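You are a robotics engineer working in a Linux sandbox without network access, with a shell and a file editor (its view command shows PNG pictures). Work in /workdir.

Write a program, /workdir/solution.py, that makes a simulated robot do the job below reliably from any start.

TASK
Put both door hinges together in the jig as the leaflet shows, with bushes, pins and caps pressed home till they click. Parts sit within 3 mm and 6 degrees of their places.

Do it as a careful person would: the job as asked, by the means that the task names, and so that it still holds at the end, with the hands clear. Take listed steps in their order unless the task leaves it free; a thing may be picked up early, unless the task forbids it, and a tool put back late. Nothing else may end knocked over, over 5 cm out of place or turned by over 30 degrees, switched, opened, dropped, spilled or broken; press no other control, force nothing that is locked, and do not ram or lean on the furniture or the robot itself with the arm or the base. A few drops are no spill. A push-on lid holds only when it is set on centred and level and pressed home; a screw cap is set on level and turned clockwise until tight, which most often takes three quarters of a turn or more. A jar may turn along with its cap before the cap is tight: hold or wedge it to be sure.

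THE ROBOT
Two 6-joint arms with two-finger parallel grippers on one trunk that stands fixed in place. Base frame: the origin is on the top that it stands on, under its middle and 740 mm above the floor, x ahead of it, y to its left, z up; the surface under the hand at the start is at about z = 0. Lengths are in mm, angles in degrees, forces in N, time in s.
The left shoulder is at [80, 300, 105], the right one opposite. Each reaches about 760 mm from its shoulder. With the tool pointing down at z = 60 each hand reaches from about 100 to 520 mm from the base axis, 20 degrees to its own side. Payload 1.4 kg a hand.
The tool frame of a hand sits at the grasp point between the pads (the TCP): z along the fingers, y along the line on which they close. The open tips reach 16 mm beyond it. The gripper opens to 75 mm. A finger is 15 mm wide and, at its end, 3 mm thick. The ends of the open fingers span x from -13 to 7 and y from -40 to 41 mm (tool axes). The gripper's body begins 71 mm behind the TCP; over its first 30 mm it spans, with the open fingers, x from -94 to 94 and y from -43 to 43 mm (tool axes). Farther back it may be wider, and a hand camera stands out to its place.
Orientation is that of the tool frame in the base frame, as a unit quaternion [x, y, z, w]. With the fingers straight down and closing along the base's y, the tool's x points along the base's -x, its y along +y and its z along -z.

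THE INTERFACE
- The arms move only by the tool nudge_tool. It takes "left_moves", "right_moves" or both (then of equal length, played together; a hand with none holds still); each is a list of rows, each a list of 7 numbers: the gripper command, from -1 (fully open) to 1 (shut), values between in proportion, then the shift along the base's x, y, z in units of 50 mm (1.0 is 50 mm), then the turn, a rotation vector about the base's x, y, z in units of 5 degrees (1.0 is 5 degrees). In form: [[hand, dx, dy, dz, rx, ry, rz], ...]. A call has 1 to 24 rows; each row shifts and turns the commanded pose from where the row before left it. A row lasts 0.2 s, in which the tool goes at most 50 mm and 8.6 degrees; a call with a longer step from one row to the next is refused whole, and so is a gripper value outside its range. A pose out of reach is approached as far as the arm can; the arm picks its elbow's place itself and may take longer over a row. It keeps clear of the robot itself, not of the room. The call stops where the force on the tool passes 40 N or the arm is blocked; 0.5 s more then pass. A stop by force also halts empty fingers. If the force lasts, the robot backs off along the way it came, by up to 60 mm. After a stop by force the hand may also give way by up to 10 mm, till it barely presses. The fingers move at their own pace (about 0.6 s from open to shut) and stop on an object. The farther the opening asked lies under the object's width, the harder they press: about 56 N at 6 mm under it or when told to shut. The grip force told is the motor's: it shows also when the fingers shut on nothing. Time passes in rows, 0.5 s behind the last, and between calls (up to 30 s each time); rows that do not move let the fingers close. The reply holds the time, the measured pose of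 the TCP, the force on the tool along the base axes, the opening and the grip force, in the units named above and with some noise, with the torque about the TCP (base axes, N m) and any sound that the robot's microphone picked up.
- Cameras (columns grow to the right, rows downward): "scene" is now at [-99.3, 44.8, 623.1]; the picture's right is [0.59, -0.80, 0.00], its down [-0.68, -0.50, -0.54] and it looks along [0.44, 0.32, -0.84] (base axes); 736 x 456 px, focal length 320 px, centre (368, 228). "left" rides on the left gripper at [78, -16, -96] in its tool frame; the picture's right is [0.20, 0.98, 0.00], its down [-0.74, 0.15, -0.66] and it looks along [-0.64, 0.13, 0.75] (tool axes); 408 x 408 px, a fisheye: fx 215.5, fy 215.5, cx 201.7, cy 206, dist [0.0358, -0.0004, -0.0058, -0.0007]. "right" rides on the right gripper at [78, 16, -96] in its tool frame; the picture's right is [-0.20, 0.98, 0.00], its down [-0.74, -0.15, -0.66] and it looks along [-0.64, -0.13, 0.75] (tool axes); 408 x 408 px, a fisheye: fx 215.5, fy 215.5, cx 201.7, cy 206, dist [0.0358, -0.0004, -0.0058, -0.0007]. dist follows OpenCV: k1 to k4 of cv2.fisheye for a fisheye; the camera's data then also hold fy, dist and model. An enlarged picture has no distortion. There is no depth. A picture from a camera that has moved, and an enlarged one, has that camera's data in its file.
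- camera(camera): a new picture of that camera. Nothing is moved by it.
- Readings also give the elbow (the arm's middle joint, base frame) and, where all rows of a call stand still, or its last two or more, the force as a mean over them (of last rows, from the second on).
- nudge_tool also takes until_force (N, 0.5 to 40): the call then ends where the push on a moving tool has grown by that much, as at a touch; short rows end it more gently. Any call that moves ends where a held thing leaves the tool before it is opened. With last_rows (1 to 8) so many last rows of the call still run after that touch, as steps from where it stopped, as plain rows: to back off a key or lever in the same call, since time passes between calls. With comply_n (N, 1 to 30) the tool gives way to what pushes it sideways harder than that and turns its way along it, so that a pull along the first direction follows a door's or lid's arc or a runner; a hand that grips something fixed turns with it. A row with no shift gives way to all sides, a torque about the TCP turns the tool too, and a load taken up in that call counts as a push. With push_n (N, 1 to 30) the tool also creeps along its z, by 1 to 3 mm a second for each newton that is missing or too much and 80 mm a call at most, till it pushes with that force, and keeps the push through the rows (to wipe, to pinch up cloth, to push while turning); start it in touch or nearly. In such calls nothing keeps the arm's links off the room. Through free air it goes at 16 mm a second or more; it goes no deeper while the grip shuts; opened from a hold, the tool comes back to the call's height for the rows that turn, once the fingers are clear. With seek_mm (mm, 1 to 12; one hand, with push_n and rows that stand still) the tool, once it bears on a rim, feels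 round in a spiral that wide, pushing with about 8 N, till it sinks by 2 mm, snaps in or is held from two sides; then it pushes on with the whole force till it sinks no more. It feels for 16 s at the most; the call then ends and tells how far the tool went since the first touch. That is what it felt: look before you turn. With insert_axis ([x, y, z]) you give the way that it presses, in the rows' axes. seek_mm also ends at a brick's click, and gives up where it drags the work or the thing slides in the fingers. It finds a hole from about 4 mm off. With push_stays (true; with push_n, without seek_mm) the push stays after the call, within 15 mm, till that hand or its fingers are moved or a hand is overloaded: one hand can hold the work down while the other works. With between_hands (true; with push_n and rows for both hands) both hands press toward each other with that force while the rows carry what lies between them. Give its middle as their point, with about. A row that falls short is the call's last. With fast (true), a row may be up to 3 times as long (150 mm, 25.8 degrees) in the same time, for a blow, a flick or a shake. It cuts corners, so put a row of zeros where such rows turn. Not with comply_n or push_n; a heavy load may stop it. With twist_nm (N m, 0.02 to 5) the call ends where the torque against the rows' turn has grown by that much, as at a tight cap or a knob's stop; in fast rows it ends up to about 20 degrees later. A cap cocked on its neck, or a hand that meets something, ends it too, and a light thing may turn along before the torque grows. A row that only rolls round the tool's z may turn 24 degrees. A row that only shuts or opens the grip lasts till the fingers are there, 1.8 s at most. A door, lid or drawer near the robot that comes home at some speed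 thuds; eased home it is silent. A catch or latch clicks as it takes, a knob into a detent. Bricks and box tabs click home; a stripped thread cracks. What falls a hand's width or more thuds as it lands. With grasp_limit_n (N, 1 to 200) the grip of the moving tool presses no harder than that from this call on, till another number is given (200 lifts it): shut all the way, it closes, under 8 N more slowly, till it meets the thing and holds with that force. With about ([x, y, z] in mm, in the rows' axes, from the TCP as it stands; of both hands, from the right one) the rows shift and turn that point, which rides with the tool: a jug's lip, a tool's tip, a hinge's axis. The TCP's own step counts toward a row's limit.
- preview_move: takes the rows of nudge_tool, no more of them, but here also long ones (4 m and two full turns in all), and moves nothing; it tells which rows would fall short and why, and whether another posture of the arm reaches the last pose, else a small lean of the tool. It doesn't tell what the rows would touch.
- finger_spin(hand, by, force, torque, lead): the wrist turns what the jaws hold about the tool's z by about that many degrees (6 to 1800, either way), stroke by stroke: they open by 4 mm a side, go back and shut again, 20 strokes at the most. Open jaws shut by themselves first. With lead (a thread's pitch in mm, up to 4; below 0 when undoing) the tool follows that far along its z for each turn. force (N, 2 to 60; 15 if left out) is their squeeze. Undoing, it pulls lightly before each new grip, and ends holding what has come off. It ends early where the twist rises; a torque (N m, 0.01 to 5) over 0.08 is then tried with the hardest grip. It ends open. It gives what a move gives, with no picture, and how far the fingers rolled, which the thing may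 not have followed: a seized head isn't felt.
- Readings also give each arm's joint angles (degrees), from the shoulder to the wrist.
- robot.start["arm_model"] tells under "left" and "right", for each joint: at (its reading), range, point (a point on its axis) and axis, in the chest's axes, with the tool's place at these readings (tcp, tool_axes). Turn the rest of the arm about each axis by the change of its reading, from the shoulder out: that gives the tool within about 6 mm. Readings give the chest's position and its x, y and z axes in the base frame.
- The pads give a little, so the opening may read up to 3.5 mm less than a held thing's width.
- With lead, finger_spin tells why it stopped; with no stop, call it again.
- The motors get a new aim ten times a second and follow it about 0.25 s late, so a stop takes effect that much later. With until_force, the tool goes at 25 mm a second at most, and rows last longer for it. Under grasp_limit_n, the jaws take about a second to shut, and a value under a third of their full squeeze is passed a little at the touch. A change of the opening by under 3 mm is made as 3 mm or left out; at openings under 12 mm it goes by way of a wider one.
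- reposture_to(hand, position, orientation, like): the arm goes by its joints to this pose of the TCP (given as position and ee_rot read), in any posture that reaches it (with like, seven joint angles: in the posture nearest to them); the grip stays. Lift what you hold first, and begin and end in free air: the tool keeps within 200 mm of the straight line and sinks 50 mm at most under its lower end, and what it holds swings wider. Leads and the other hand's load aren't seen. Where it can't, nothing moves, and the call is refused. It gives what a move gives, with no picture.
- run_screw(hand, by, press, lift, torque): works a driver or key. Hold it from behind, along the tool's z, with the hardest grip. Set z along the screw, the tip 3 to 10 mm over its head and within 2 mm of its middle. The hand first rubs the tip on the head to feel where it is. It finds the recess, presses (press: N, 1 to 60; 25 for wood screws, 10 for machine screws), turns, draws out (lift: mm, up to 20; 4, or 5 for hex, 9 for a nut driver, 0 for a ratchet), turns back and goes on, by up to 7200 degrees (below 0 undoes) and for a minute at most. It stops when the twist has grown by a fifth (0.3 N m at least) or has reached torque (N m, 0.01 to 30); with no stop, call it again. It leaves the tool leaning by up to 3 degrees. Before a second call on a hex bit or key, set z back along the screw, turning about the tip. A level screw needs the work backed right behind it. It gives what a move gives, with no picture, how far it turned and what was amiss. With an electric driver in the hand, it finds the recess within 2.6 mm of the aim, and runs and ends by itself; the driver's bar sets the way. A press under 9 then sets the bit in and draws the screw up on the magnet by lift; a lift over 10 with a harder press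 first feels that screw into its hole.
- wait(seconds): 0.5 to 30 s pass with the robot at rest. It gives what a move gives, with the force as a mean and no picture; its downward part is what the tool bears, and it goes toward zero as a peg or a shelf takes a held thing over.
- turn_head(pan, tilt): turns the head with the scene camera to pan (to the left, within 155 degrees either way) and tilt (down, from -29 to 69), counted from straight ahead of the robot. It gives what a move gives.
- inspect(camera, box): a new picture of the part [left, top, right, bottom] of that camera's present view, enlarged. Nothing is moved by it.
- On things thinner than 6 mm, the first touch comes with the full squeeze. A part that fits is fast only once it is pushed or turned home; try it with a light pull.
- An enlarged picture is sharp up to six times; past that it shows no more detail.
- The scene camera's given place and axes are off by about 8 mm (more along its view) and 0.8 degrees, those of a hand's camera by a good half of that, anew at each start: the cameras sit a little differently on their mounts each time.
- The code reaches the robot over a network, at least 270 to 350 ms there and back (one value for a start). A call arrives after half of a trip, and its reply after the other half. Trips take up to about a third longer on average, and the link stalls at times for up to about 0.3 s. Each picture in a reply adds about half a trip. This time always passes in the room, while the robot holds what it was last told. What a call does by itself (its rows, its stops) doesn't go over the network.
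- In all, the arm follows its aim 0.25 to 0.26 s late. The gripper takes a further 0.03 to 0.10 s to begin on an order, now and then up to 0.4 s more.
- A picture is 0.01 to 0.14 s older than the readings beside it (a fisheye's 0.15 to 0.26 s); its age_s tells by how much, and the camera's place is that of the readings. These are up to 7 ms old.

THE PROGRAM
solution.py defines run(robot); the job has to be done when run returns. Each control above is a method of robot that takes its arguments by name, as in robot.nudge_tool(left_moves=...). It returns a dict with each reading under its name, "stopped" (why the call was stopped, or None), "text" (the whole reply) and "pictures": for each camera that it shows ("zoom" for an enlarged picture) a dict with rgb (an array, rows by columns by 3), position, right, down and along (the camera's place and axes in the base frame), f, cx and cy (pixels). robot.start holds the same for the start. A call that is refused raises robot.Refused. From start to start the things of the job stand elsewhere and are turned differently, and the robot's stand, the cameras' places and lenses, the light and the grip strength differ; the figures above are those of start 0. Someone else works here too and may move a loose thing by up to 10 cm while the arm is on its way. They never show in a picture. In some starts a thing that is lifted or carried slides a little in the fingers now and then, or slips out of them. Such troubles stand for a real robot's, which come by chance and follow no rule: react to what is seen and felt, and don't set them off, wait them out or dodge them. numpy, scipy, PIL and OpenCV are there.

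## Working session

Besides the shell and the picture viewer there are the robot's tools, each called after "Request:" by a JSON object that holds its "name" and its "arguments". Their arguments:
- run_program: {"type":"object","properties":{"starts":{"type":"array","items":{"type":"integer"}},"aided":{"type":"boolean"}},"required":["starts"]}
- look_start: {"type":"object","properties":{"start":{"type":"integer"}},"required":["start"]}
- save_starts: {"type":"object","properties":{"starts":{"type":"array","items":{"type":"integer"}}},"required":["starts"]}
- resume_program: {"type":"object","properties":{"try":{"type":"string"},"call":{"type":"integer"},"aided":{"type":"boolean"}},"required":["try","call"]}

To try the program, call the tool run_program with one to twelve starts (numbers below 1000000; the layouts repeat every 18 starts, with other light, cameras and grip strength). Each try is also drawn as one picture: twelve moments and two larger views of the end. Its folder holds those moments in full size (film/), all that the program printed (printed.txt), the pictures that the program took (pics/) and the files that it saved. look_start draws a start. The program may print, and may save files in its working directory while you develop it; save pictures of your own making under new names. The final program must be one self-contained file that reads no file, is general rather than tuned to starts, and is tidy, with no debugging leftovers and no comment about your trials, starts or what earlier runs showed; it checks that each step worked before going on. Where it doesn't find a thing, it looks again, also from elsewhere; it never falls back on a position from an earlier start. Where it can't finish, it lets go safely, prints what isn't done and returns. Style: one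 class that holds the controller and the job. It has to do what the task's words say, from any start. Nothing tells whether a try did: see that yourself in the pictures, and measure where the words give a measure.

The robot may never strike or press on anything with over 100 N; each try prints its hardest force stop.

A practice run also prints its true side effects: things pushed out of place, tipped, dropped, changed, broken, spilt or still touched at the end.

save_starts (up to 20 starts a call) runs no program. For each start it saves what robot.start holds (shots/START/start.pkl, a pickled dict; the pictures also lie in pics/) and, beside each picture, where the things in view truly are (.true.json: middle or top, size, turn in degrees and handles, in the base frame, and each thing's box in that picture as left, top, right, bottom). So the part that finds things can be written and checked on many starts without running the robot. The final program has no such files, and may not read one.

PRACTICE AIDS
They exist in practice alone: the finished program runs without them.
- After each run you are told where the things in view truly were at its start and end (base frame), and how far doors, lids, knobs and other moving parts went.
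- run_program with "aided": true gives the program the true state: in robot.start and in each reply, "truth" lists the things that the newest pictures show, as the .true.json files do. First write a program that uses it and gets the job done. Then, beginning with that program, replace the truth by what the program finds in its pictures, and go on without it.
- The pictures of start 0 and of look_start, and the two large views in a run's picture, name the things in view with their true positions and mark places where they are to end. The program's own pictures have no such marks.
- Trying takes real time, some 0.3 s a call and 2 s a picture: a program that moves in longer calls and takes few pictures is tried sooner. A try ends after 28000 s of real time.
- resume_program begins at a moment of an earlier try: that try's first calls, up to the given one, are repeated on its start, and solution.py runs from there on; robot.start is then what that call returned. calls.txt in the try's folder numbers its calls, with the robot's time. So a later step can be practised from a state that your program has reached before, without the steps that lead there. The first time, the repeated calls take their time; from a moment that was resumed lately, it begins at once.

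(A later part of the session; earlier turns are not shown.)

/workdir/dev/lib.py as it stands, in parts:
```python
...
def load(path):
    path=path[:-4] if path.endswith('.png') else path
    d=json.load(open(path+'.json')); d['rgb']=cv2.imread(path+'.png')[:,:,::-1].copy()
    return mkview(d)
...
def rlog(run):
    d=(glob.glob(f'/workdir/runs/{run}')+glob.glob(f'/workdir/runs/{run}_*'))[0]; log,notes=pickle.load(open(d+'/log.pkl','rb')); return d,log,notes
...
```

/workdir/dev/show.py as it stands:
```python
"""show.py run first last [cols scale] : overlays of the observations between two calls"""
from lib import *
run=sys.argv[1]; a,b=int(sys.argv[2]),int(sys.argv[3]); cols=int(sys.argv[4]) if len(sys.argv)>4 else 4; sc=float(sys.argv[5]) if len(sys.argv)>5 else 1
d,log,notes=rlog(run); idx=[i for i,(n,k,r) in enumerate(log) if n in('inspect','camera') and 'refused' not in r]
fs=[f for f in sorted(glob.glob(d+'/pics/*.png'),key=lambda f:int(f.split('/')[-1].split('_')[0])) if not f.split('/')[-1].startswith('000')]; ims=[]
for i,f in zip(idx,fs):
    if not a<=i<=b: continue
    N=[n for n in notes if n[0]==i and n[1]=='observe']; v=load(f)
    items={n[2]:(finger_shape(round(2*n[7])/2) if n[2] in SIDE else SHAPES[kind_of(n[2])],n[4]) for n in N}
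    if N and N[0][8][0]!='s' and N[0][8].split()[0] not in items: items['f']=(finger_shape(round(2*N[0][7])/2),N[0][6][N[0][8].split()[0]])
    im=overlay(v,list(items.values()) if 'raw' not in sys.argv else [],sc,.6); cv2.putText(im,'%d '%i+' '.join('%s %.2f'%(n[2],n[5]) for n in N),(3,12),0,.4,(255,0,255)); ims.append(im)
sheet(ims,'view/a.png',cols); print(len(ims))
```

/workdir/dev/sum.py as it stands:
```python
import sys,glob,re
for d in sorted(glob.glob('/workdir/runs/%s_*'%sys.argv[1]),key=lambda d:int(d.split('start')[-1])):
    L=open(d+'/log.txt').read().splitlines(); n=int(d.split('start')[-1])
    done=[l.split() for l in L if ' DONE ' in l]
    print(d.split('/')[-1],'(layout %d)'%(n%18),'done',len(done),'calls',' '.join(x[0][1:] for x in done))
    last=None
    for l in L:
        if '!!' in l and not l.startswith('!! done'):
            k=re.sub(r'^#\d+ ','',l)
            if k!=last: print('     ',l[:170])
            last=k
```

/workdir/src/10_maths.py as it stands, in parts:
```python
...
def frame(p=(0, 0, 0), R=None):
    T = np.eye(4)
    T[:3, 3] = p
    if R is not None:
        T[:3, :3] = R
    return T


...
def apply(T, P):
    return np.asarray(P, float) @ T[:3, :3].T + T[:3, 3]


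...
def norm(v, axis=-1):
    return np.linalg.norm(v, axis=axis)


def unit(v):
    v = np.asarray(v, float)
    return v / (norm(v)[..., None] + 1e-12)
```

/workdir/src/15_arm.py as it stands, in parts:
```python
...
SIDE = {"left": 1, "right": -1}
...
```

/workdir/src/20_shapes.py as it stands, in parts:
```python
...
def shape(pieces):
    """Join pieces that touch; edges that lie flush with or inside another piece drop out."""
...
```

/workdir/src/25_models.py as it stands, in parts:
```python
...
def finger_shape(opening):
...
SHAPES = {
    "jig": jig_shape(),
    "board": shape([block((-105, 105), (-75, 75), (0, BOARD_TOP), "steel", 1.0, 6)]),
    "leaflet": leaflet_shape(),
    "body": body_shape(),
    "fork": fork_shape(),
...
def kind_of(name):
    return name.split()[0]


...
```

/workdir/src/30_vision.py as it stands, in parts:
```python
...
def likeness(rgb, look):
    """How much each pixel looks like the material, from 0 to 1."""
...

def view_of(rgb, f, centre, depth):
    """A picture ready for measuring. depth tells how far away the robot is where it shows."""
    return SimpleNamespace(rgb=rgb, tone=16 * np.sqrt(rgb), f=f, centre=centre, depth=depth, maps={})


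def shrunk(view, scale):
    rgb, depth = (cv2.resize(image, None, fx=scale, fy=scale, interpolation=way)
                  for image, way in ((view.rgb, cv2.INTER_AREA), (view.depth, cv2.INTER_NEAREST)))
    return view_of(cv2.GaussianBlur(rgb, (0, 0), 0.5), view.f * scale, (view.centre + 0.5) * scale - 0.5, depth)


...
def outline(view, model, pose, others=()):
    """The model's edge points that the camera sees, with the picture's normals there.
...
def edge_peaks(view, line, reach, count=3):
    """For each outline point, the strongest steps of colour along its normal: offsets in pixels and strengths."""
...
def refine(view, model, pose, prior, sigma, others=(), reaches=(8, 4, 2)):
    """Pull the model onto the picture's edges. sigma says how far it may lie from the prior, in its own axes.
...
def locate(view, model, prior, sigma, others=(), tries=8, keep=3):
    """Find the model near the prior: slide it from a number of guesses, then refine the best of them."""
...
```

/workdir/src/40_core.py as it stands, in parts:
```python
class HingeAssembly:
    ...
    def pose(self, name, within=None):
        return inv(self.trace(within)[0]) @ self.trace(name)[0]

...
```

Request:
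{"name": "run_program", "arguments": {"starts": [1,2,3,4,5,6]}}

```text
start 1: the program ran to its end; ended at 722 s after 413 calls; force stops 0; side effects: none; picture: runs/022_start1/film.png
truly, at the start (base frame, mm): body leaf middle [286.0, 191.0, 22.0], turned -93.0 degrees; forked door leaf middle [26.0, 162.0, 33.0], turned -68.0 degrees; stop roller middle [210.0, -361.0, 28.0], turned 120.0 degrees; body leaf middle [289.0, 295.0, 22.0], turned -125.0 degrees; forked door leaf middle [152.0, 156.0, 33.0], turned -55.0 degrees; stop roller middle [279.0, -320.0, 28.0], turned 120.0 degrees; hinge bush middle [235.0, -404.0, 36.0], turned 120.0 degrees; hinge pin middle [260.0, -447.0, 32.0], turned 120.0 degrees; roller cap middle [185.0, -317.0, 29.0], turned 120.0 degrees; hinge bush middle [304.0, -364.0, 36.0], turned 120.0 degrees; hinge pin middle [329.0, -407.0, 32.0], turned 120.0 degrees; roller cap middle [254.0, -277.0, 29.0], turned 120.0 degrees; hinge parts board middle [257.0, -362.0, 15.0], turned -60.0 degrees; leaflet middle [510.0, -56.0, 133.0], turned -95.0 degrees; work gloves middle [549.0, -512.0, 13.0], turned -98.0 degrees
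truly, at the end (base frame, mm): body leaf middle [210.0, 10.0, 40.0], turned -90.0 degrees; forked door leaf middle [172.0, 10.0, 45.0], turned -90.0 degrees; stop roller middle [162.0, -110.0, 62.0], turned -150.0 degrees; body leaf middle [209.0, -110.0, 40.0], turned -90.0 degrees; forked door leaf middle [172.0, -110.0, 45.0], turned -90.0 degrees; stop roller middle [162.0, 10.0, 62.0], turned -169.0 degrees; hinge pin middle [190.0, -110.0, 40.0], turned -161.0 degrees; roller cap middle [162.0, 10.0, 75.0], turned -110.0 degrees; hinge pin middle [190.0, 10.0, 40.0], turned -132.0 degrees; roller cap middle [162.0, -110.0, 75.0], turned -140.0 degrees
!! done 12
real 421 s, cpu 68 s, 414 calls

start 2: the program ran to its end; ended at 246 s after 174 calls; force stops 0; side effects: none; picture: runs/022_start2/film.png
truly, at the start (base frame, mm): body leaf middle [148.0, 76.0, 22.0], turned 85.0 degrees; forked door leaf middle [396.0, 112.0, 33.0], turned 108.0 degrees; stop roller middle [164.0, 547.0, 28.0], turned -125.0 degrees; body leaf middle [170.0, -59.0, 22.0], turned 73.0 degrees; forked door leaf middle [348.0, 30.0, 33.0], turned 90.0 degrees; stop roller middle [98.0, 593.0, 28.0], turned -125.0 degrees; hinge bush middle [193.0, 588.0, 36.0], turned -125.0 degrees; hinge pin middle [221.0, 629.0, 32.0], turned -125.0 degrees; roller cap middle [135.0, 506.0, 29.0], turned -125.0 degrees; hinge bush middle [127.0, 634.0, 36.0], turned -125.0 degrees; hinge pin middle [156.0, 675.0, 32.0], turned -125.0 degrees; roller cap middle [70.0, 552.0, 29.0], turned -125.0 degrees; hinge parts board middle [145.0, 591.0, 15.0], turned 55.0 degrees
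truly, at the end (base frame, mm): body leaf middle [191.0, 360.0, 40.0], turned 90.0 degrees; forked door leaf middle [396.0, 112.0, 33.0], turned 108.0 degrees; body leaf middle [191.0, 240.0, 40.0], turned 90.0 degrees; forked door leaf middle [348.0, 30.0, 33.0], turned 90.0 degrees; stop roller middle [98.0, 593.0, 28.0], turned -125.0 degrees; hinge bush middle [127.0, 634.0, 36.0], turned -125.0 degrees; hinge pin middle [156.0, 675.0, 32.0], turned -125.0 degrees; roller cap middle [70.0, 552.0, 29.0], turned -125.0 degrees; hinge parts board middle [145.0, 591.0, 15.0], turned 55.0 degrees; work gloves middle [-149.0, 762.0, 13.0], turned 82.0 degrees; leaflet middle [-133.0, 357.0, 133.0], turned 82.0 degrees
!! GAVE UP !! ('bush 0', RuntimeError("the bush 0 isn't where it was"))
!! done 2
real 186 s, cpu 50 s, 175 calls

start 3: the program ran to its end; ended at 10 s after 8 calls; force stops 0; side effects: none; picture: runs/022_start3/film.png
truly, at the start (base frame, mm): body leaf middle [130.0, 27.0, 22.0], turned -47.0 degrees; forked door leaf middle [-114.0, -151.0, 33.0], turned -73.0 degrees; stop roller middle [289.0, -498.0, 28.0], turned 145.0 degrees; body leaf middle [44.0, 134.0, 22.0], turned -87.0 degrees; forked door leaf middle [-181.0, -50.0, 33.0], turned -23.0 degrees; stop roller middle [335.0, -432.0, 28.0], turned 145.0 degrees; hinge bush middle [330.0, -527.0, 36.0], turned 145.0 degrees; hinge pin middle [372.0, -555.0, 32.0], turned 145.0 degrees; roller cap middle [248.0, -470.0, 29.0], turned 145.0 degrees; hinge bush middle [376.0, -461.0, 36.0], turned 145.0 degrees; hinge pin middle [417.0, -489.0, 32.0], turned 145.0 degrees; roller cap middle [294.0, -404.0, 29.0], turned 145.0 degrees; hinge parts board middle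 [333.0, -479.0, 15.0], turned -35.0 degrees; leaflet middle [341.0, 90.0, 133.0], turned -37.0 degrees
truly, at the end (base frame, mm): body leaf middle [130.0, 27.0, 22.0], turned -47.0 degrees; forked door leaf middle [-114.0, -151.0, 33.0], turned -73.0 degrees; stop roller middle [289.0, -498.0, 28.0], turned 145.0 degrees; body leaf middle [44.0, 134.0, 22.0], turned -87.0 degrees; forked door leaf middle [-181.0, -50.0, 33.0], turned -23.0 degrees; stop roller middle [335.0, -432.0, 28.0], turned 145.0 degrees; hinge bush middle [330.0, -527.0, 36.0], turned 145.0 degrees; hinge pin middle [372.0, -555.0, 32.0], turned 145.0 degrees; roller cap middle [248.0, -470.0, 29.0], turned 145.0 degrees; hinge bush middle [376.0, -461.0, 36.0], turned 145.0 degrees; hinge pin middle [417.0, -489.0, 32.0], turned 145.0 degrees; roller cap middle [294.0, -404.0, 29.0], turned 145.0 degrees; hinge parts board middle [333.0, -479.0, 15.0], turned -35.0 degrees; leaflet middle [341.0, 90.0, 133.0], turned -37.0 degrees
!! GAVE UP !! ('body 0', RuntimeError('the left arm has no room there'))
!! done 0
real 17 s, cpu 7 s, 9 calls

start 4: the program ran to its end; ended at 254 s after 185 calls; force stops 0; side effects: none; picture: runs/022_start4/film.png
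truly, at the start (base frame, mm): body leaf middle [302.0, -5.0, 22.0], turned -63.0 degrees; forked door leaf middle [104.0, 77.0, 33.0], turned -81.0 degrees; stop roller middle [147.0, -484.0, 28.0], turned 121.0 degrees; body leaf middle [299.0, 133.0, 22.0], turned -130.0 degrees; forked door leaf middle [147.0, 194.0, 33.0], turned -63.0 degrees; stop roller middle [216.0, -443.0, 28.0], turned 121.0 degrees; hinge bush middle [173.0, -527.0, 36.0], turned 121.0 degrees; hinge pin middle [199.0, -570.0, 32.0], turned 121.0 degrees; roller cap middle [122.0, -441.0, 29.0], turned 121.0 degrees; hinge bush middle [242.0, -486.0, 36.0], turned 121.0 degrees; hinge pin middle [267.0, -529.0, 32.0], turned 121.0 degrees; leaflet middle [532.0, -132.0, 133.0], turned -99.0 degrees; hinge parts board middle [194.0, -485.0, 15.0], turned -59.0 degrees; work gloves middle [549.0, -612.0, 13.0], turned -98.0 degrees
truly, at the end (base frame, mm): body leaf middle [210.0, -90.0, 40.0], turned -90.0 degrees; stop roller middle [147.0, -484.0, 28.0], turned 121.0 degrees; body leaf middle [210.0, -210.0, 40.0], turned -90.0 degrees; stop roller middle [216.0, -443.0, 28.0], turned 121.0 degrees; hinge bush middle [173.0, -527.0, 36.0], turned 121.0 degrees; hinge pin middle [199.0, -570.0, 32.0], turned 121.0 degrees; roller cap middle [122.0, -441.0, 29.0], turned 121.0 degrees; hinge bush middle [190.0, -90.0, 36.0], turned -147.0 degrees; hinge pin middle [267.0, -529.0, 32.0], turned 121.0 degrees; roller cap middle [190.0, -400.0, 29.0], turned 121.0 degrees; hinge parts board middle [195.0, -485.0, 15.0], turned -59.0 degrees; work gloves middle [549.0, -612.0, 13.0], turned -98.0 degrees
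!! GAVE UP !! ('bush 1', RuntimeError("the bush 1 isn't where it was"))
!! done 3
real 181 s, cpu 37 s, 186 calls

start 5: the program ran to its end; ended at 558 s after 389 calls; force stops 0; side effects: none; picture: runs/022_start5/film.png
truly, at the start (base frame, mm): body leaf middle [185.0, 85.0, 22.0], turned 106.0 degrees; forked door leaf middle [381.0, 83.0, 33.0], turned 100.0 degrees; stop roller middle [167.0, 550.0, 28.0], turned -93.0 degrees; body leaf middle [155.0, -18.0, 22.0], turned 95.0 degrees; forked door leaf middle [328.0, -17.0, 33.0], turned 96.0 degrees; stop roller middle [87.0, 554.0, 28.0], turned -93.0 degrees; hinge bush middle [169.0, 600.0, 36.0], turned -93.0 degrees; hinge pin middle [171.0, 650.0, 32.0], turned -93.0 degrees; roller cap middle [164.0, 500.0, 29.0], turned -93.0 degrees; hinge bush middle [89.0, 604.0, 36.0], turned -93.0 degrees; hinge pin middle [91.0, 654.0, 32.0], turned -93.0 degrees; roller cap middle [84.0, 504.0, 29.0], turned -93.0 degrees; hinge parts board middle [128.0, 577.0, 15.0], turned 87.0 degrees
truly, at the end (base frame, mm): body leaf middle [190.0, 240.0, 40.0], turned 90.0 degrees; forked door leaf middle [228.0, 360.0, 45.0], turned 90.0 degrees; stop roller middle [238.0, 240.0, 62.0], turned -160.0 degrees; body leaf middle [190.0, 360.0, 40.0], turned 90.0 degrees; forked door leaf middle [228.0, 240.0, 45.0], turned 91.0 degrees; stop roller middle [238.0, 360.0, 62.0], turned -139.0 degrees; hinge pin middle [210.0, 240.0, 40.0], turned -164.0 degrees; roller cap middle [238.0, 360.0, 75.0], turned -139.0 degrees; hinge pin middle [210.0, 360.0, 40.0], turned -143.0 degrees; roller cap middle [238.0, 240.0, 75.0], turned 150.0 degrees; hinge parts board middle [130.0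, 577.0, 15.0], turned 88.0 degrees; scrap tray middle [180.0, -730.0, 15.0], turned 87.0 degrees; leaflet middle [-139.0, 298.0, 133.0], turned 95.0 degrees
!! done 12
real 364 s, cpu 52 s, 390 calls

start 6: the program ran to its end; ended at 322 s after 203 calls; force stops 0; side effects: none; picture: runs/022_start6/film.png
truly, at the start (base frame, mm): body leaf middle [185.0, 45.0, 22.0], turned -61.0 degrees; forked door leaf middle [78.0, -74.0, 33.0], turned -53.0 degrees; stop roller middle [335.0, -469.0, 28.0], turned 108.0 degrees; body leaf middle [35.0, 133.0, 22.0], turned -17.0 degrees; forked door leaf middle [-84.0, -122.0, 33.0], turned -75.0 degrees; stop roller middle [411.0, -445.0, 28.0], turned 108.0 degrees; hinge bush middle [350.0, -517.0, 36.0], turned 108.0 degrees; hinge pin middle [365.0, -564.0, 32.0], turned 108.0 degrees; roller cap middle [320.0, -421.0, 29.0], turned 108.0 degrees; hinge bush middle [426.0, -492.0, 36.0], turned 108.0 degrees; hinge pin middle [441.0, -540.0, 32.0], turned 108.0 degrees; roller cap middle [396.0, -397.0, 29.0], turned 108.0 degrees; hinge parts board middle [380.0, -481.0, 15.0], turned -72.0 degrees; leaflet middle [523.0, -7.0, 133.0], turned -39.0 degrees
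truly, at the end (base frame, mm): body leaf middle [212.0, -127.0, 40.0], turned -45.0 degrees; forked door leaf middle [185.0, -155.0, 45.0], turned -45.0 degrees; stop roller middle [335.0, -469.0, 28.0], turned 108.0 degrees; body leaf middle [297.0, -212.0, 40.0], turned -45.0 degrees; forked door leaf middle [-84.0, -122.0, 33.0], turned -75.0 degrees; stop roller middle [411.0, -445.0, 28.0], turned 108.0 degrees; hinge bush middle [283.0, -226.0, 36.0], turned -179.0 degrees; hinge pin middle [365.0, -564.0, 32.0], turned 108.0 degrees; roller cap middle [320.0, -421.0, 29.0], turned 108.0 degrees; hinge bush middle [198.0, -141.0, 36.0], turned -133.0 degrees; hinge pin middle [441.0, -540.0, 32.0], turned 108.0 degrees; roller cap middle [396.0, -397.0, 29.0], turned 108.0 degrees
!! GAVE UP !! ('fork 1', RuntimeError("the right arm was stopped: right hand out of reach, approached as far as the arm can row 1 (row 1: the arm would meet the!! done 5
real 196 s, cpu 33 s, 204 calls
```

```bash
cd /workdir; python3 dev/sum.py 022
```

```text
022_start1 (layout 1) done 12 calls 49 73 117 149 189 216 255 293 323 345 380 410
      #156 !! fork 0 the left arm was stopped: left hand out of reach, approached as far as the arm can row 2 (row 2: the arm would meet the robot's body; short by 13.0 mm and 
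      #160 !! fork 0 the left arm was stopped: left hand out of reach, approached as far as the arm can row 2 (row 2: the arm would meet the robot's body; short by 10.0 mm and 
022_start2 (layout 2) done 2 calls 77 104
      #15 !! body 0 the left arm finds no path
      #108 !! bush 0 the bush 0 isn't where it was
      !! GAVE UP !! ('bush 0', RuntimeError("the bush 0 isn't where it was"))
022_start3 (layout 3) done 0 calls 
      #8 !! body 0 the left arm finds no path
      #8 !! body 0 the left arm has no room there
      !! GAVE UP !! ('body 0', RuntimeError('the left arm has no room there'))
022_start4 (layout 4) done 3 calls 47 90 125
      #129 !! bush 1 the bush 1 isn't where it was
      !! GAVE UP !! ('bush 1', RuntimeError("the bush 1 isn't where it was"))
022_start5 (layout 5) done 12 calls 68 103 134 166 187 216 252 283 305 330 361 387
      #39 !! body 0 the body 0 slipped out
022_start6 (layout 6) done 5 calls 67 97 135 172 194
      #195 !! fork 1 the right arm was stopped: right hand out of reach, approached as far as the arm can row 12 (row 12: the arm would meet the robot's body; short by 9.0 mm a
      #197 !! fork 1 the right arm was stopped: right hand out of reach, approached as far as the arm can row 1 (row 1: the arm would meet the robot's body; short by 19.0 mm an
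      #203 !! fork 1 the right arm was stopped: right hand out of reach, approached as far as the arm can row 1 (row 1: the arm would meet the robot's body; short by 20.0 mm an
      !! GAVE UP !! ('fork 1', RuntimeError("the right arm was stopped: right hand out of reach, approached as far as the arm can row 1 (row 1: the arm would meet the robot's b
```

```bash
cd /workdir; sed -n '/#104 DONE/,/#135 /p' runs/022_start2/log.txt | cut -c1-130; sed -n '/#125 DONE/,/#150 /p' runs/022_start4/log.txt | cut -c1-130; cd dev; python3 show.py 022_start2 105 135 5 0.6; cp ../view/a.png ../view/b.png;  python3 show.py 022_start4 126 150 5 0.6; python3 -c "
import cv2,numpy as np
a,b=cv2.imread('../view/b.png'),cv2.imread('../view/a.png'); w=max(a.shape[1],b.shape[1]); cv2.imwrite('../view/a.png',np.vstack([np.pad(x,((0,0),(0,w-x.shape[1]),(0,0))) for x in (a,b)]))"
```

```text
#104 DONE body 1 159.8
#104 pick bush 0 left 6.117286926997485 22 [ 0.65 -4.97 14.99]
   #106 see bush 0    found 0.56 n 113 surprise 12.8 [0.03 7.93 1.53 2.03 0.14 1.04]
   #108 see bush 0    found 0.36 n 116 surprise  3.2 [-0.73  0.27  0.77  0.13  0.43  1.27]
   #108 see left      found 0.64 n  90 surprise 21.5 [ 0.99 -0.32 -0.04 -0.21  0.08 -0.17]
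#108 !! bush 0 the bush 0 isn't where it was
   #112 see board     found 0.23 n 830 surprise -1.0 [157.65 637.75   2.13]
   #113 see board     found 0.18 n 443 surprise -1.0 [-132.59  810.92   -5.47]
   #114 see board     found 0.42 n  96 surprise -1.0 [574.25 801.58 -22.69]
   #117 see board     found 0.79 n 769 surprise -1.0 [137.9  587.63   5.65]
#117 pick bush 0 left 6.215501661403651 22 [ 0.65 -4.97 14.99]
   #119 see bush 0    found 0.52 n 113 surprise 23.1 [-0.27  8.82  3.74  2.24 -0.05  1.36]
   #121 see bush 0    found 0.39 n 116 surprise 12.9 [-1.52 -0.46  2.57 -0.04  0.69  0.9 ]
   #121 see left      found 0.68 n  89 surprise 12.3 [ 0.79 -0.23 -0.18 -0.23 -0.01 -0.08]
#121 !! bush 0 the bush 0 isn't where it was
   #125 see board     found 0.21 n 842 surprise -1.0 [161.95 639.21  -1.37]
   #126 see board     found 0.15 n 632 surprise -1.0 [-155.4   836.11  -11.84]
   #127 see board     found 0.14 n 263 surprise -1.0 [424.94 846.01  -4.72]
   #130 see board     found 0.66 n 521 surprise -1.0 [137.47 593.57   0.83]
   #131 see board     found 0.23 n 442 surprise -1.0 [-163.52  779.28   30.09]
   #132 see board     found 0.31 n 285 surprise -1.0 [208.96 852.49   6.22]
   #133 see board     found 0.07 n 639 surprise -1.0 [ 514.63 -164.82    9.63]
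   #136 see board     found 0.66 n 491 surprise -1.0 [131.24 601.48   0.29]
   #137 see board     found 0.27 n 445 surprise -1.0 [-196.07  882.3   -59.29]
   #138 see board     found 0.36 n 108 surprise -1.0 [248.43 876.47   9.73]
   #139 see board     found 0.07 n 1015 surprise -1.0 [551.01 522.25  17.46]
   #142 see board     found 0.72 n 631 surprise -1.0 [143.87 587.01   4.82]
#142 pick bush 0 left 6.2049833684271505 22 [ 0.65 -4.97 14.99]
   #144 see bush 0    found 0.54 n 113 surprise 15.5 [-2.22 13.35  1.86  1.73  0.43  2.14]
   #146 see bush 0    found 0.41 n 116 surprise 11.4 [-1.53  1.21  2.34  0.21  0.48  0.8 ]
   #146 see left      found 0.70 n  87 surprise  6.2 [ 0.73 -0.18 -0.29 -0.16 -0.02 -0.01]
#146 !! bush 0 the bush 0 isn't where it was
   #150 see bush 0    found 0.26 n  79 surprise -1.0 [ 20.59 555.55  24.8 ]
   #151 see bush 0    found 0.20 n 147 surprise -1.0 [128.68 688.61  49.63]
   #152 see bush 0    found 0.36 n  55 surprise -1.0 [128.17 711.11  28.55]
   #153 see bush 0    found 0.17 n 131 surprise -1.0 [ 85.73 642.21  28.18]
   #156 see bush 0    found 0.89 n 127 surprise -1.0 [116.1  642.12  23.16]
#156 pick bush 0 left 6.332143736945966 22 [ 3.27 -4.26 74.95]
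   #158 see bush 0    found 0.51 n 112 surprise 14.9 [-2.53 -3.55  2.99  0.66  1.09 -0.94]
   #160 see bush 0    found 0.47 n 116 surprise 14.4 [-1.42 -0.35  2.32 -0.22  0.63 -0.21]
   #160 see left      found 0.76 n  68 surprise 16.8 [ 1.35 -0.06 -0.55  0.18  0.15 -0.08]
#160 !! bush 0 the bush 0 isn't where it was
   #164 see bush 0    found 0.27 n  88 surprise -1.0 [ 21.53 554.91  26.79]
   #165 see bush 0    found 0.23 n 119 surprise -1.0 [105.36 677.42  27.47]
   #166 see bush 0    found 0.37 n  54 surprise -1.0 [127.92 716.52  23.16]
   #167 see bush 0    found 0.16 n 135 surprise -1.0 [ 85.1  641.79  28.35]
   #170 see bush 0    found 0.88 n 123 surprise -1.0 [116.07 640.65  21.98]
#170 pick bush 0 left 6.269283949191374 22 [ 3.93 -3.93 89.94]
   #172 see bush 0    found 0.50 n 113 surprise 14.1 [-1.72 -1.18  2.56  0.4   1.25  1.15]
   #174 see bush 0    found 0.48 n 116 surprise  8.9 [-1.03 -0.99  1.91 -0.36  0.31  1.41]
   #174 see left      found 0.64 n  74 surprise 10.3 [ 0.47 -0.18 -0.18 -0.28 -0.    0.08]
#174 !! bush 0 the bush 0 isn't where it was
!! GAVE UP !! ('bush 0', RuntimeError("the bush 0 isn't where it was"))
!! done 2
#125 DONE bush 0 185.7
#125 pick bush 1 right 5.769326994350564 22 [0. 0. 0.]
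   #127 see bush 1    found 0.62 n  90 surprise  1.9 [-2.11 -2.79 -0.06  0.38  0.49 -0.69]
   #129 see bush 1    found 0.43 n  94 surprise  5.1 [-0.4  -0.45  0.09 -0.2   0.74  0.05]
   #129 see right     found 0.73 n  66 surprise 18.5 [ 0.61  0.05  0.16 -0.08  0.15  0.05]
#129 !! bush 1 the bush 1 isn't where it was
   #133 see board     found 0.73 n 591 surprise -1.0 [ 195.89 -491.14   -0.29]
#133 pick bush 1 right 5.79252174695209 22 [0. 0. 0.]
   #135 see bush 1    found 0.61 n  89 surprise  2.6 [ 0.32  0.91 -0.45  0.45  0.89 -0.74]
   #137 see bush 1    found 0.44 n  94 surprise 13.0 [-0.85  0.4   0.48 -0.62  0.66  0.55]
   #137 see right     found 0.67 n  72 surprise  7.3 [ 1.02  0.16 -0.45  0.13  0.05  0.02]
#137 !! bush 1 the bush 1 isn't where it was
   #141 see board     found 0.78 n 609 surprise -1.0 [ 197.08 -491.01   -0.53]
#141 pick bush 1 right 5.792449261021165 22 [0. 0. 0.]
   #143 see bush 1    found 0.63 n  91 surprise  2.0 [-0.09 -0.26 -0.4   0.35  0.79 -1.18]
   #145 see bush 1    found 0.47 n 112 surprise  3.8 [ 0.46 -0.33 -0.26 -0.4   0.21  1.29]
   #145 see right     found 0.67 n  71 surprise  4.5 [ 0.84  0.08 -0.36  0.02  0.07  0.01]
#145 !! bush 1 the bush 1 isn't where it was
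   #149 see bush 1    found 0.28 n 129 surprise -1.0 [ 190.03 -546.03   25.79]
   #150 see bush 1    found 0.24 n  22 surprise -1.0 [ 130.16 -452.07   28.81]
20
13
```

View /workdir/view/a.png

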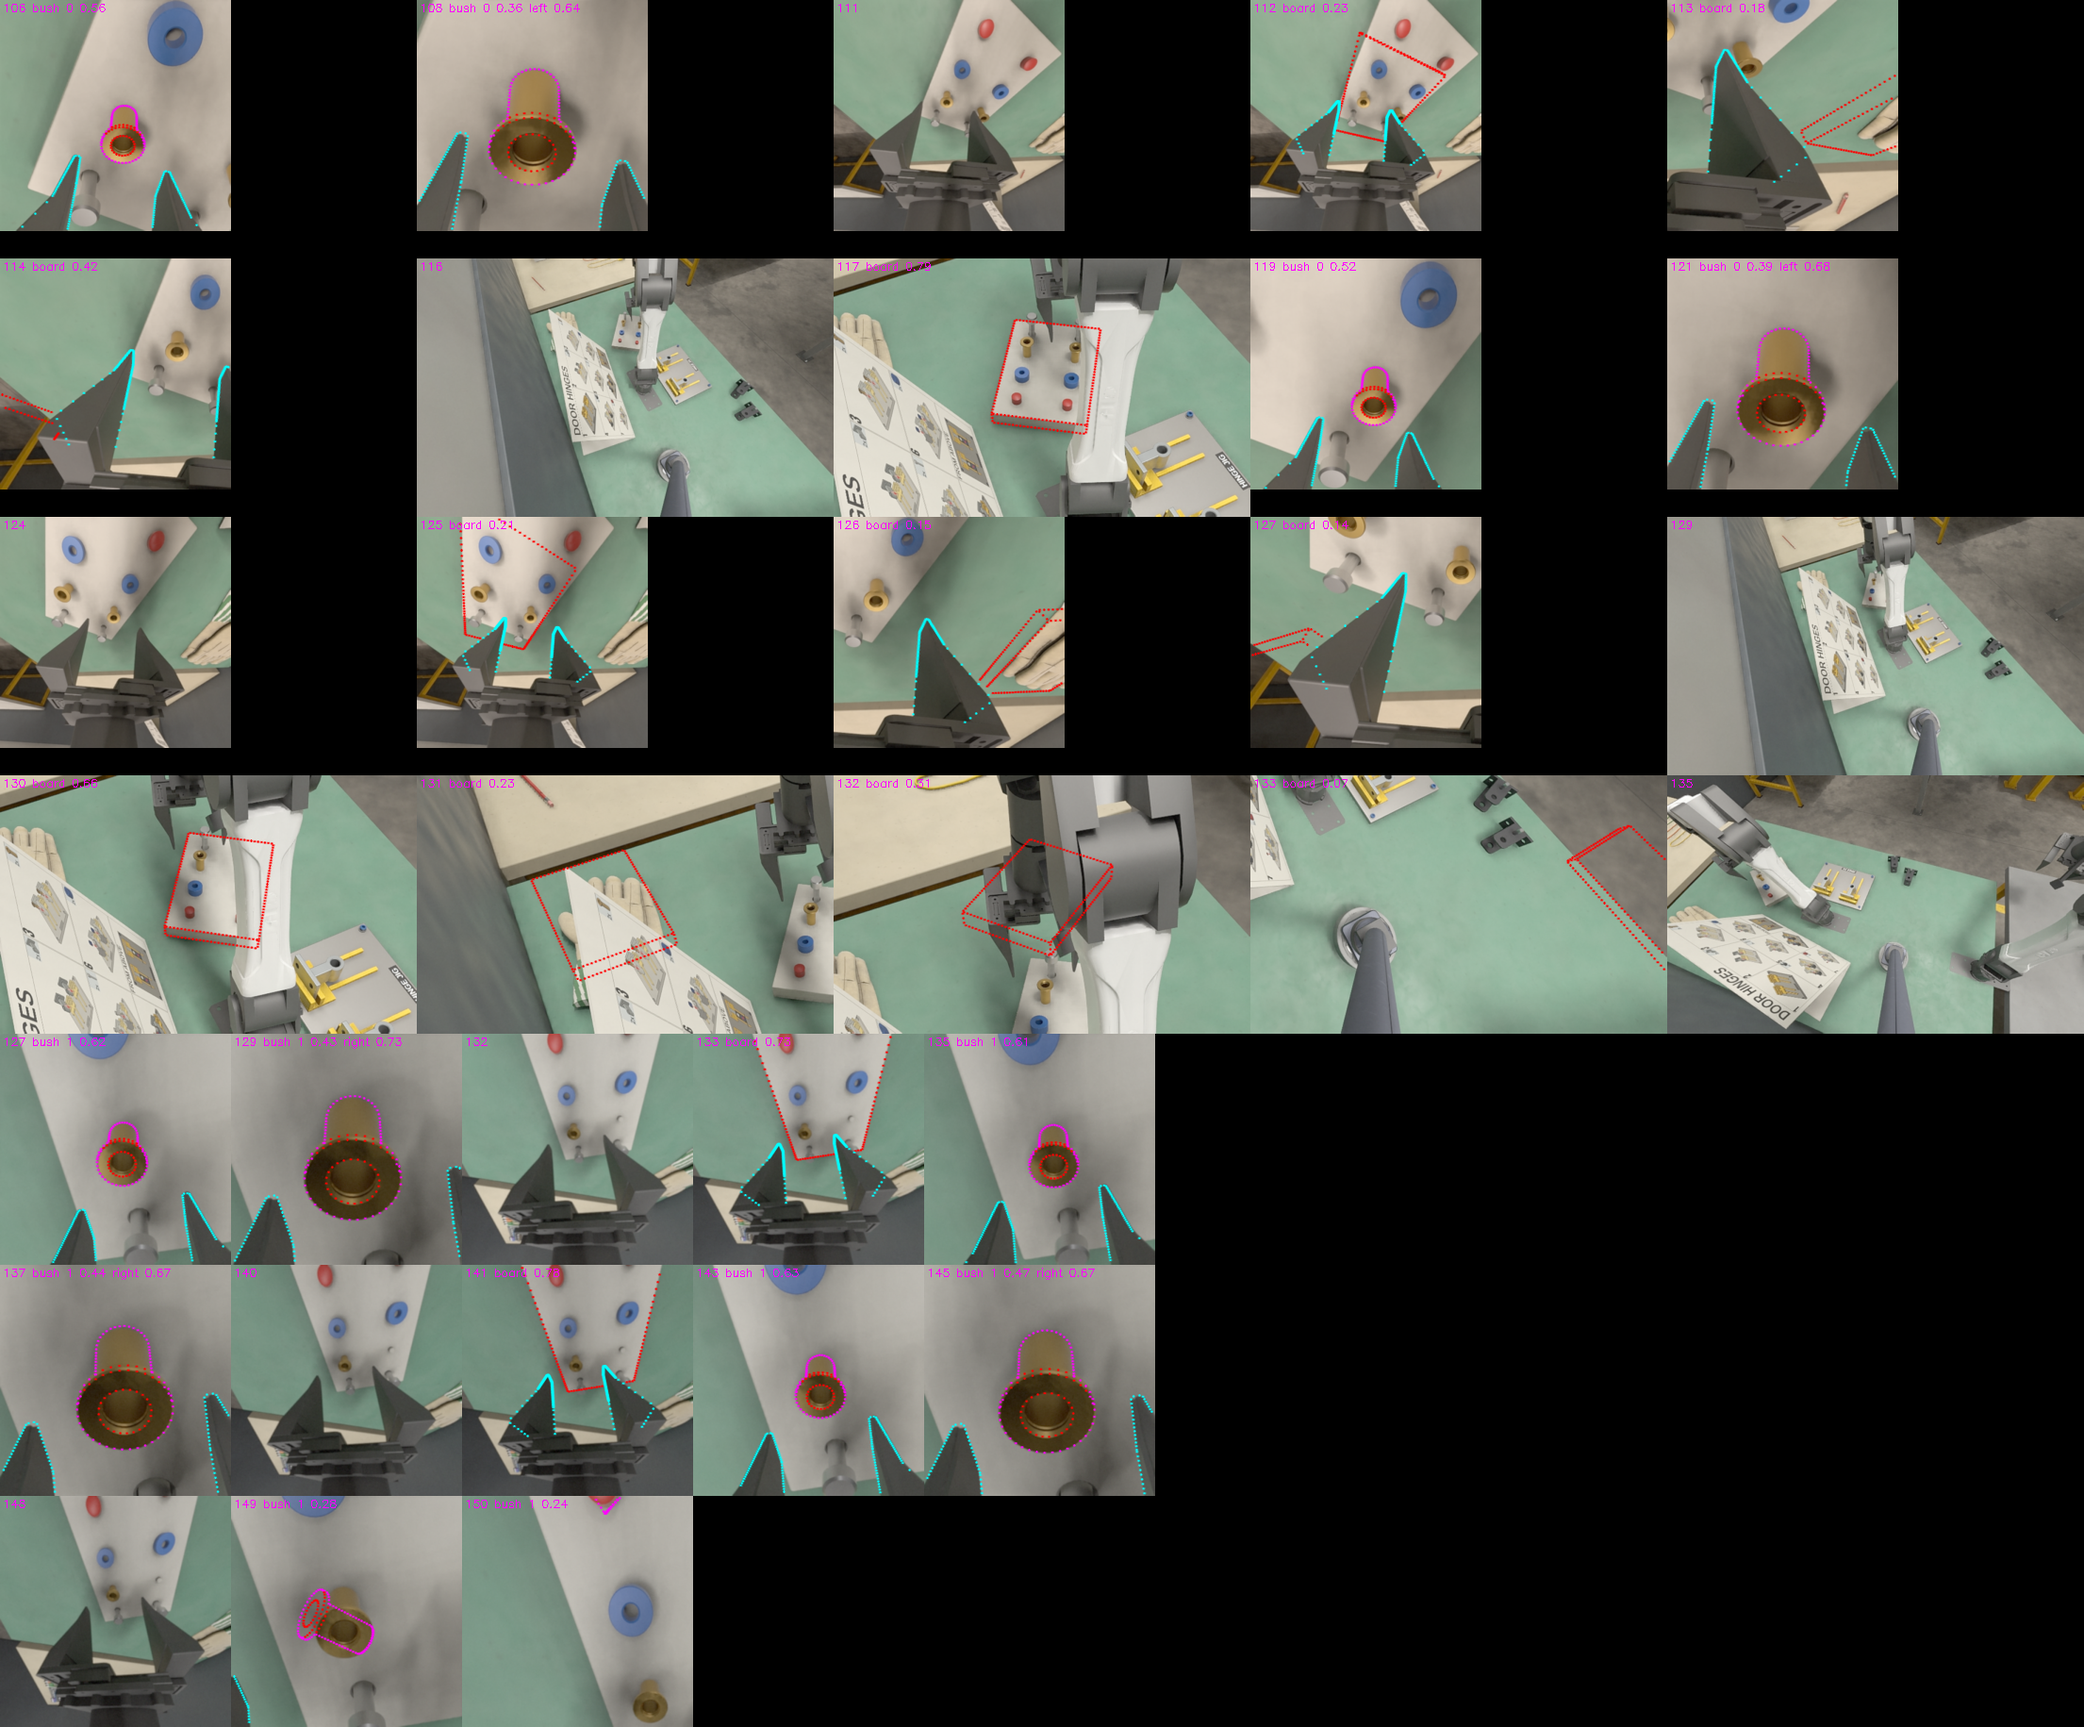

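```bash
cd /workdir/dev; cat >> lib.py <<'E'
def observations(run):
    d,log,notes=rlog(run); idx=[i for i,(n,k,r) in enumerate(log) if n in('inspect','camera') and 'refused' not in r]
    fs=[f for f in sorted(glob.glob(d+'/pics/*.png'),key=lambda f:int(f.split('/')[-1].split('_')[0])) if not f.split('/')[-1].startswith('000')]
    for i,f in zip(idx,fs):
        for n in notes:
            if n[0]==i and n[1]=='observe':
                def model(x,n=n): return finger_shape(round(2*n[7])/2) if x in SIDE else SHAPES[kind_of(x)]
                src=n[8].split()[0]
                yield SimpleNamespace(call=i,file=f,name=n[2],prior=n[3],pose=n[4],found=n[5],model=model(n[2]),cam=src,others=[(model(x),T) for x,T in n[6].items() if x!=n[2] and (x not in SIDE or x==src)])
E
python3 - <<'E'
from lib import *
for run,c in (('022_start2',108),('022_start4',129)):
    o=[o for o in observations(run) if o.call==c][0]; v=load(o.file); l=outline(v,o.model,o.pose,o.others); off,st=edge_peaks(v,l,2)
    print(run,v.f,v.rgb.shape)
    for k in range(0,len(l.P),6):
        s=lambda d: v.rgb[tuple((l.uv[k]+d*l.normal[k])[::-1].round().astype(int))]
        print(l.P[k].round(),l.alone[k],l.weight[k],off[k,0].round(1),st[k,0].round(2),s(-2.5).round(),s(2.5).round(),s(6).round(),likeness(s(-2.5),'brass').round(2),likeness(s(2.5),'brass').round(2))
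E
```

```text
022_start2 1032.0 (408, 408, 3)
[-6. -4.  0.] True 1.0 0.3 0.34 [104.  82.  54.] [116. 104.  91.] [127. 113.  99.] 1.0 0.68
[ 2. -7. 13.] True 1.0 0.5 0.25 [113.  88.  59.] [87. 78. 67.] [86. 77. 67.] 1.0 0.8
[ 2. -7.  4.] True 1.0 -1.1 0.11 [121.  96.  68.] [117. 105.  91.] [122. 110.  96.] 1.0 0.76
[-2. -7.  0.] True 1.0 -1.4 0.16 [119.  90.  55.] [114. 102.  90.] [124. 112.  98.] 1.0 0.68
[-6.  3.  0.] True 1.0 1.6 0.28 [110.  83.  51.] [110.  99.  86.] [120. 108.  94.] 1.0 0.72
[-3.  6.  9.] True 1.0 0.6 0.02 [90. 71. 49.] [43. 37. 30.] [45. 40. 33.] 1.0 1.0
[-5.  5.  0.] True 1.0 -1.4 0.08 [110.  85.  57.] [103.  93.  81.] [111. 100.  88.] 1.0 0.69
[ -1. -11.  26.] True 1.0 1.2 0.17 [92. 69. 39.] [100.  87.  73.] [99. 89. 78.] 1.0 1.0
[10. -5. 28.] True 1.0 -0.5 0.32 [76. 55. 24.] [81. 73. 63.] [81. 73. 63.] 1.0 0.72
[-8. -8. 28.] False 0.55 -0.6 0.78 [53. 36. 11.] [112.  79.  34.] [120.  87.  38.] 1.0 1.0
[-10.  -5.  28.] False 0.55 -0.3 0.86 [45. 29.  5.] [146. 105.  47.] [120.  83.  33.] 1.0 1.0
[10.  3. 28.] True 1.0 0.1 0.02 [153. 113.  57.] [102.  91.  78.] [102.  91.  78.] 1.0 0.84
[  5. -10.  28.] True 1.0 -0.4 0.39 [42. 30.  8.] [92. 83. 71.] [90. 81. 71.] 1.0 0.76
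[-6.  9. 26.] True 1.0 0.9 0.24 [41. 27.  6.] [95. 83. 68.] [100.  89.  77.] 1.0 1.0
[-3. 11. 28.] True 1.0 -0.6 0.03 [38. 24.  4.] [130. 115.  96.] [131. 118. 102.] 1.0 1.0
[ 3. 10. 28.] True 1.0 -0.7 0.03 [47. 31.  9.] [129. 114.  97.] [127. 114.  99.] 1.0 1.0
[-6. -2. 28.] False 0.55 -2.4 0.75 [60. 41. 15.] [51. 33.  9.] [51. 34.  9.] 1.0 1.0
[ 2. -6. 28.] False 0.55 0.5 0.68 [33. 22.  6.] [52. 36. 13.] [48. 33.  9.] 1.0 1.0
[ 6.  2. 28.] False 0.55 1.7 0.01 [150. 107.  47.] [148. 106.  48.] [147. 106.  48.] 1.0 1.0
[-2.  6. 28.] False 0.55 2.5 0.23 [44. 29.  8.] [39. 25.  6.] [38. 25.  6.] 1.0 1.0
022_start4 1083.8 (408, 408, 3)
[-2. -7. 13.] True 1.0 -2.5 0.0 [77. 60. 31.] [81. 65. 41.] [71. 62. 46.] 1.0 1.0
[-2. -7.  4.] True 1.0 1.0 0.2 [70. 59. 41.] [69. 63. 54.] [67. 65. 60.] 1.0 0.66
[1. 7. 7.] True 1.0 -0.7 0.25 [70. 62. 51.] [62. 60. 55.] [62. 61. 55.] 1.0 0.0
[-11.  -1.  26.] False 0.8 -0.1 0.06 [66. 50. 24.] [66. 50. 24.] [70. 55. 27.] 1.0 1.0
[11. -1. 28.] True 1.0 -0.0 0.8 [26. 18.  5.] [86. 83. 75.] [85. 83. 76.] 1.0 0.04
[ -5. -10.  26.] True 1.0 -0.1 0.72 [48. 38. 17.] [83. 81. 73.] [85. 83. 77.] 1.0 0.0
[-9. -6. 26.] True 1.0 2.1 0.4 [67. 53. 29.] [76. 67. 52.] [70. 68. 63.] 1.0 1.0
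[ 9.  6. 28.] True 1.0 -0.7 0.51 [32. 24.  7.] [64. 60. 53.] [61. 58. 53.] 1.0 0.3
[  5. -10.  28.] True 1.0 -0.6 0.72 [23. 16.  3.] [98. 95. 85.] [103. 100.  93.] 1.0 0.03
[-6.  9. 26.] True 1.0 -1.4 0.01 [77. 59. 27.] [78. 66. 47.] [73. 70. 62.] 1.0 1.0
[-10.   5.  26.] False 0.8 2.7 0.06 [88. 66. 31.] [77. 59. 28.] [74. 58. 29.] 1.0 1.0
[-10.   5.  28.] False 0.55 -0.1 0.84 [24. 16.  3.] [97. 74. 35.] [86. 65. 30.] 1.0 1.0
[-6.  2. 28.] False 0.55 0.0 0.68 [23. 13.  3.] [42. 30. 11.] [41. 30. 10.] 1.0 1.0
[-2. -6. 28.] False 0.55 -2.0 0.54 [18. 10.  1.] [28. 15.  2.] [25. 13.  2.] 1.0 1.0
[ 6. -2. 28.] False 0.55 2.4 0.83 [98. 74. 33.] [44. 31.  8.] [27. 19.  6.] 1.0 1.0
[ 2.  6. 28.] False 0.55 0.3 0.16 [36. 24.  6.] [36. 26.  8.] [31. 22.  6.] 1.0 1.0
```

```bash
cd /workdir/dev; python3 - <<'E'
from lib import *
def stats(rgb):
    x=rgb.reshape(-1,3).astype(float); r,g,b=x.T; top=x.max(1); sat=(top-x.min(1))/(top+1)
    G=x[(g>1.1*r)&(g>40)&(g>.97*b)]; N=x[(sat<.25)&(top>50)&(g<1.05*r)]
    f=lambda A:'(%.2f %.2f g%3d %2d%%)'%(np.median(A[:,0]/A[:,1]),np.median(A[:,2]/A[:,1]),np.median(A[:,1]),100*len(A)/len(x)) if len(A) else '(none)'
    return f(G)+f(N)
for s in range(18):
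    print('%2d'%s,' | '.join(stats(cv2.imread(glob.glob(f'/workdir/shots/{s}/pics/*{c}.png')[0])[:,:,::-1]) for c in('scene','left','right')))
E
```

```text
 0 (0.68 0.86 g136 32%)(1.00 0.95 g102 48%) | (0.69 0.85 g134 31%)(1.00 0.95 g104 34%) | (0.71 0.83 g155 27%)(1.02 0.93 g118 38%)
 1 (0.70 0.82 g121 41%)(1.02 0.91 g 98 40%) | (0.68 0.83 g133 54%)(0.97 0.94 g204 11%) | (0.69 0.82 g104 39%)(1.00 0.93 g155 30%)
 2 (0.73 0.81 g159 31%)(1.04 0.90 g 87 45%) | (0.78 0.78 g138 32%)(1.09 0.92 g100 20%) | (0.73 0.82 g153 26%)(1.04 0.94 g101 39%)
 3 (0.72 0.80 g103 31%)(1.06 0.90 g 79 49%) | (0.70 0.83 g 90  7%)(1.04 0.95 g 88 26%) | (0.72 0.79 g110 21%)(1.10 0.88 g 91 36%)
 4 (0.70 0.83 g135 33%)(1.03 0.92 g112 44%) | (0.72 0.83 g111 54%)(1.02 1.01 g112 11%) | (0.71 0.82 g125 41%)(1.02 0.93 g117 27%)
 5 (0.71 0.87 g134 34%)(1.04 0.97 g101 47%) | (0.67 0.89 g134 33%)(0.99 0.99 g 95 28%) | (0.66 0.90 g151 26%)(0.98 0.98 g 92 19%)
 6 (0.70 0.84 g125 41%)(1.03 0.94 g102 42%) | (0.67 0.87 g102 48%)(0.97 0.98 g127  4%) | (0.67 0.87 g141 19%)(1.02 0.96 g110 37%)
 7 (0.73 0.85 g134 27%)(1.07 0.95 g101 50%) | (0.70 0.85 g130 32%)(1.02 0.95 g 90 35%) | (0.71 0.86 g133 27%)(1.03 0.97 g 94 39%)
 8 (0.74 0.79 g132 46%)(1.06 0.90 g108 32%) | (0.74 0.80 g146 45%)(1.02 0.97 g 67 24%) | (0.74 0.79 g153 37%)(1.03 0.89 g132 33%)
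 9 (0.67 0.89 g146 31%)(1.00 0.96 g115 40%) | (0.68 0.89 g155 33%)(1.00 0.97 g121 34%) | (0.68 0.90 g192 32%)(0.99 0.97 g123 25%)
10 (0.70 0.86 g121 36%)(1.03 0.96 g108 43%) | (0.63 0.91 g109 13%)(0.98 0.91 g148  2%) | (0.69 0.87 g101 26%)(1.05 0.96 g 98 37%)
11 (0.71 0.82 g130 31%)(1.05 0.90 g 88 48%) | (0.73 0.80 g110 50%)(1.05 0.91 g 92 15%) | (0.69 0.83 g151 27%)(1.00 0.94 g107 39%)
12 (0.71 0.81 g119 40%)(1.02 0.91 g103 41%) | (0.69 0.83 g130 45%)(0.98 0.94 g165 26%) | (0.71 0.77 g129 47%)(1.00 0.90 g 62  9%)
13 (0.76 0.84 g141 26%)(1.09 0.93 g100 52%) | (0.73 0.86 g140 30%)(1.07 0.94 g 92 36%) | (0.75 0.82 g123 34%)(1.10 0.91 g 82 32%)
14 (0.72 0.81 g130 40%)(1.04 0.91 g100 38%) | (0.69 0.83 g139 34%)(1.01 0.92 g109 32%) | (0.73 0.81 g154 28%)(1.05 0.91 g117 39%)
15 (0.71 0.82 g122 39%)(1.04 0.91 g 95 44%) | (0.72 0.81 g124 57%)(1.02 0.98 g 90 10%) | (0.68 0.85 g121 45%)(1.03 0.88 g174 21%)
16 (0.71 0.83 g116 36%)(1.04 0.92 g 85 46%) | (0.72 0.82 g106 32%)(1.06 0.91 g 75 33%) | (0.72 0.82 g135 26%)(1.04 0.93 g 95 40%)
17 (0.68 0.85 g129 30%)(1.01 0.95 g 97 46%) | (0.71 0.84 g102 45%)(1.02 0.95 g146 11%) | (0.67 0.84 g131 22%)(1.02 0.92 g103 35%)
```

```bash
cd /workdir; python3 - <<'E'
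p='src/30_vision.py'; s=open(p).read()
s=s.replace('''def view_of(''','''def white_balance(rgb):
    """Gains that give the green bench the same tint in every camera."""
    r, g, b = np.float32(rgb).reshape(-1, 3).T
    bench = (g > 1.1 * r) & (g > 0.97 * b) & (g > 40)
    if bench.mean() < 0.02:
        return np.ones(3, np.float32)
    return np.float32([0.68 / np.median(r[bench] / g[bench]), 1, 0.87 / np.median(b[bench] / g[bench])])


def view_of(''',1)
open(p,'w').write(s)
E
cd dev; cat > t_found.py <<'E'
from lib import *
from collections import defaultdict
R=defaultdict(list); rng=np.random.default_rng(0)
for run in ['021_start0','022_start1','022_start2','022_start4','022_start5','022_start6']:
    gain={c:white_balance(cv2.imread(glob.glob(f'/workdir/runs/{run}/pics/000_{c}.png')[0])[:,:,::-1]) for c in('scene','left','right')}
    for o in observations(run):
        if o.cam=='scene' or np.allclose(o.prior,o.pose) or o.found<.3 or (o.name=='jig' and o.call%3): continue
        v=load(o.file); w=view_of(v.rgb*gain[o.cam],v.f,v.centre,v.depth); ppm=v.f/norm(apply(o.pose,o.model.middle))
        row=[]
        for V in (v,w,shrunk(w,6/ppm) if ppm>7 else w, shrunk(w,4.5/ppm) if ppm>5 else w):
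            fit=refine(V,o.model,o.pose,o.pose,(1,1,1,1,1,1),o.others,(3,2))
            G=o.pose@frame(unit(rng.normal(size=3)*[1,1,.3])*12); gh=locate(V,o.model,G,np.array((1,1,1,1,1,1.)),o.others,1,1)
            row+=[fit.found,gh.found if norm((gh.pose-o.pose)[:3,3])>4 else 0]
        R['finger' if o.name in SIDE else kind_of(o.name)].append(row+[ppm])
for k,r in R.items():
    r=np.array(r); print('%-7s n%3d ppm %4.1f'%(k,len(r),np.median(r[:,-1])),' | '.join('%.2f %.2f %.2f g%.2f'%(r[:,j].min(),np.percentile(r[:,j],10),np.median(r[:,j]),r[:,j+1].max()) for j in (0,2,4,6)))
E
python3 t_found.py
```

```text
body    n135 ppm  3.4 0.53 0.62 0.71 g0.53 | 0.54 0.62 0.71 g0.56 | 0.54 0.62 0.71 g0.54 | 0.54 0.62 0.71 g0.56
finger  n 64 ppm  7.4 0.58 0.64 0.76 g0.53 | 0.57 0.64 0.76 g0.64 | 0.63 0.71 0.79 g0.64 | 0.67 0.76 0.82 g0.81
jig     n 76 ppm  3.1 0.44 0.65 0.76 g0.69 | 0.46 0.65 0.77 g0.59 | 0.46 0.65 0.77 g0.65 | 0.46 0.65 0.77 g0.64
bush    n 88 ppm  4.9 0.37 0.50 0.64 g0.39 | 0.42 0.58 0.65 g0.57 | 0.47 0.58 0.66 g0.35 | 0.53 0.59 0.68 g0.69
fork    n128 ppm  3.3 0.63 0.71 0.77 g0.56 | 0.64 0.70 0.77 g0.55 | 0.64 0.70 0.77 g0.61 | 0.64 0.71 0.77 g0.66
pin     n 48 ppm  4.0 0.73 0.76 0.81 g0.53 | 0.73 0.76 0.81 g0.61 | 0.73 0.76 0.81 g0.45 | 0.73 0.76 0.81 g0.51
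roller  n 39 ppm  5.9 0.65 0.74 0.81 g0.39 | 0.68 0.76 0.82 g0.22 | 0.71 0.77 0.83 g0.45 | 0.66 0.74 0.83 g0.19
cap     n 43 ppm  6.0 0.66 0.75 0.84 g0.13 | 0.66 0.77 0.83 g0.17 | 0.66 0.77 0.84 g0.18 | 0.73 0.81 0.89 g0.46
```

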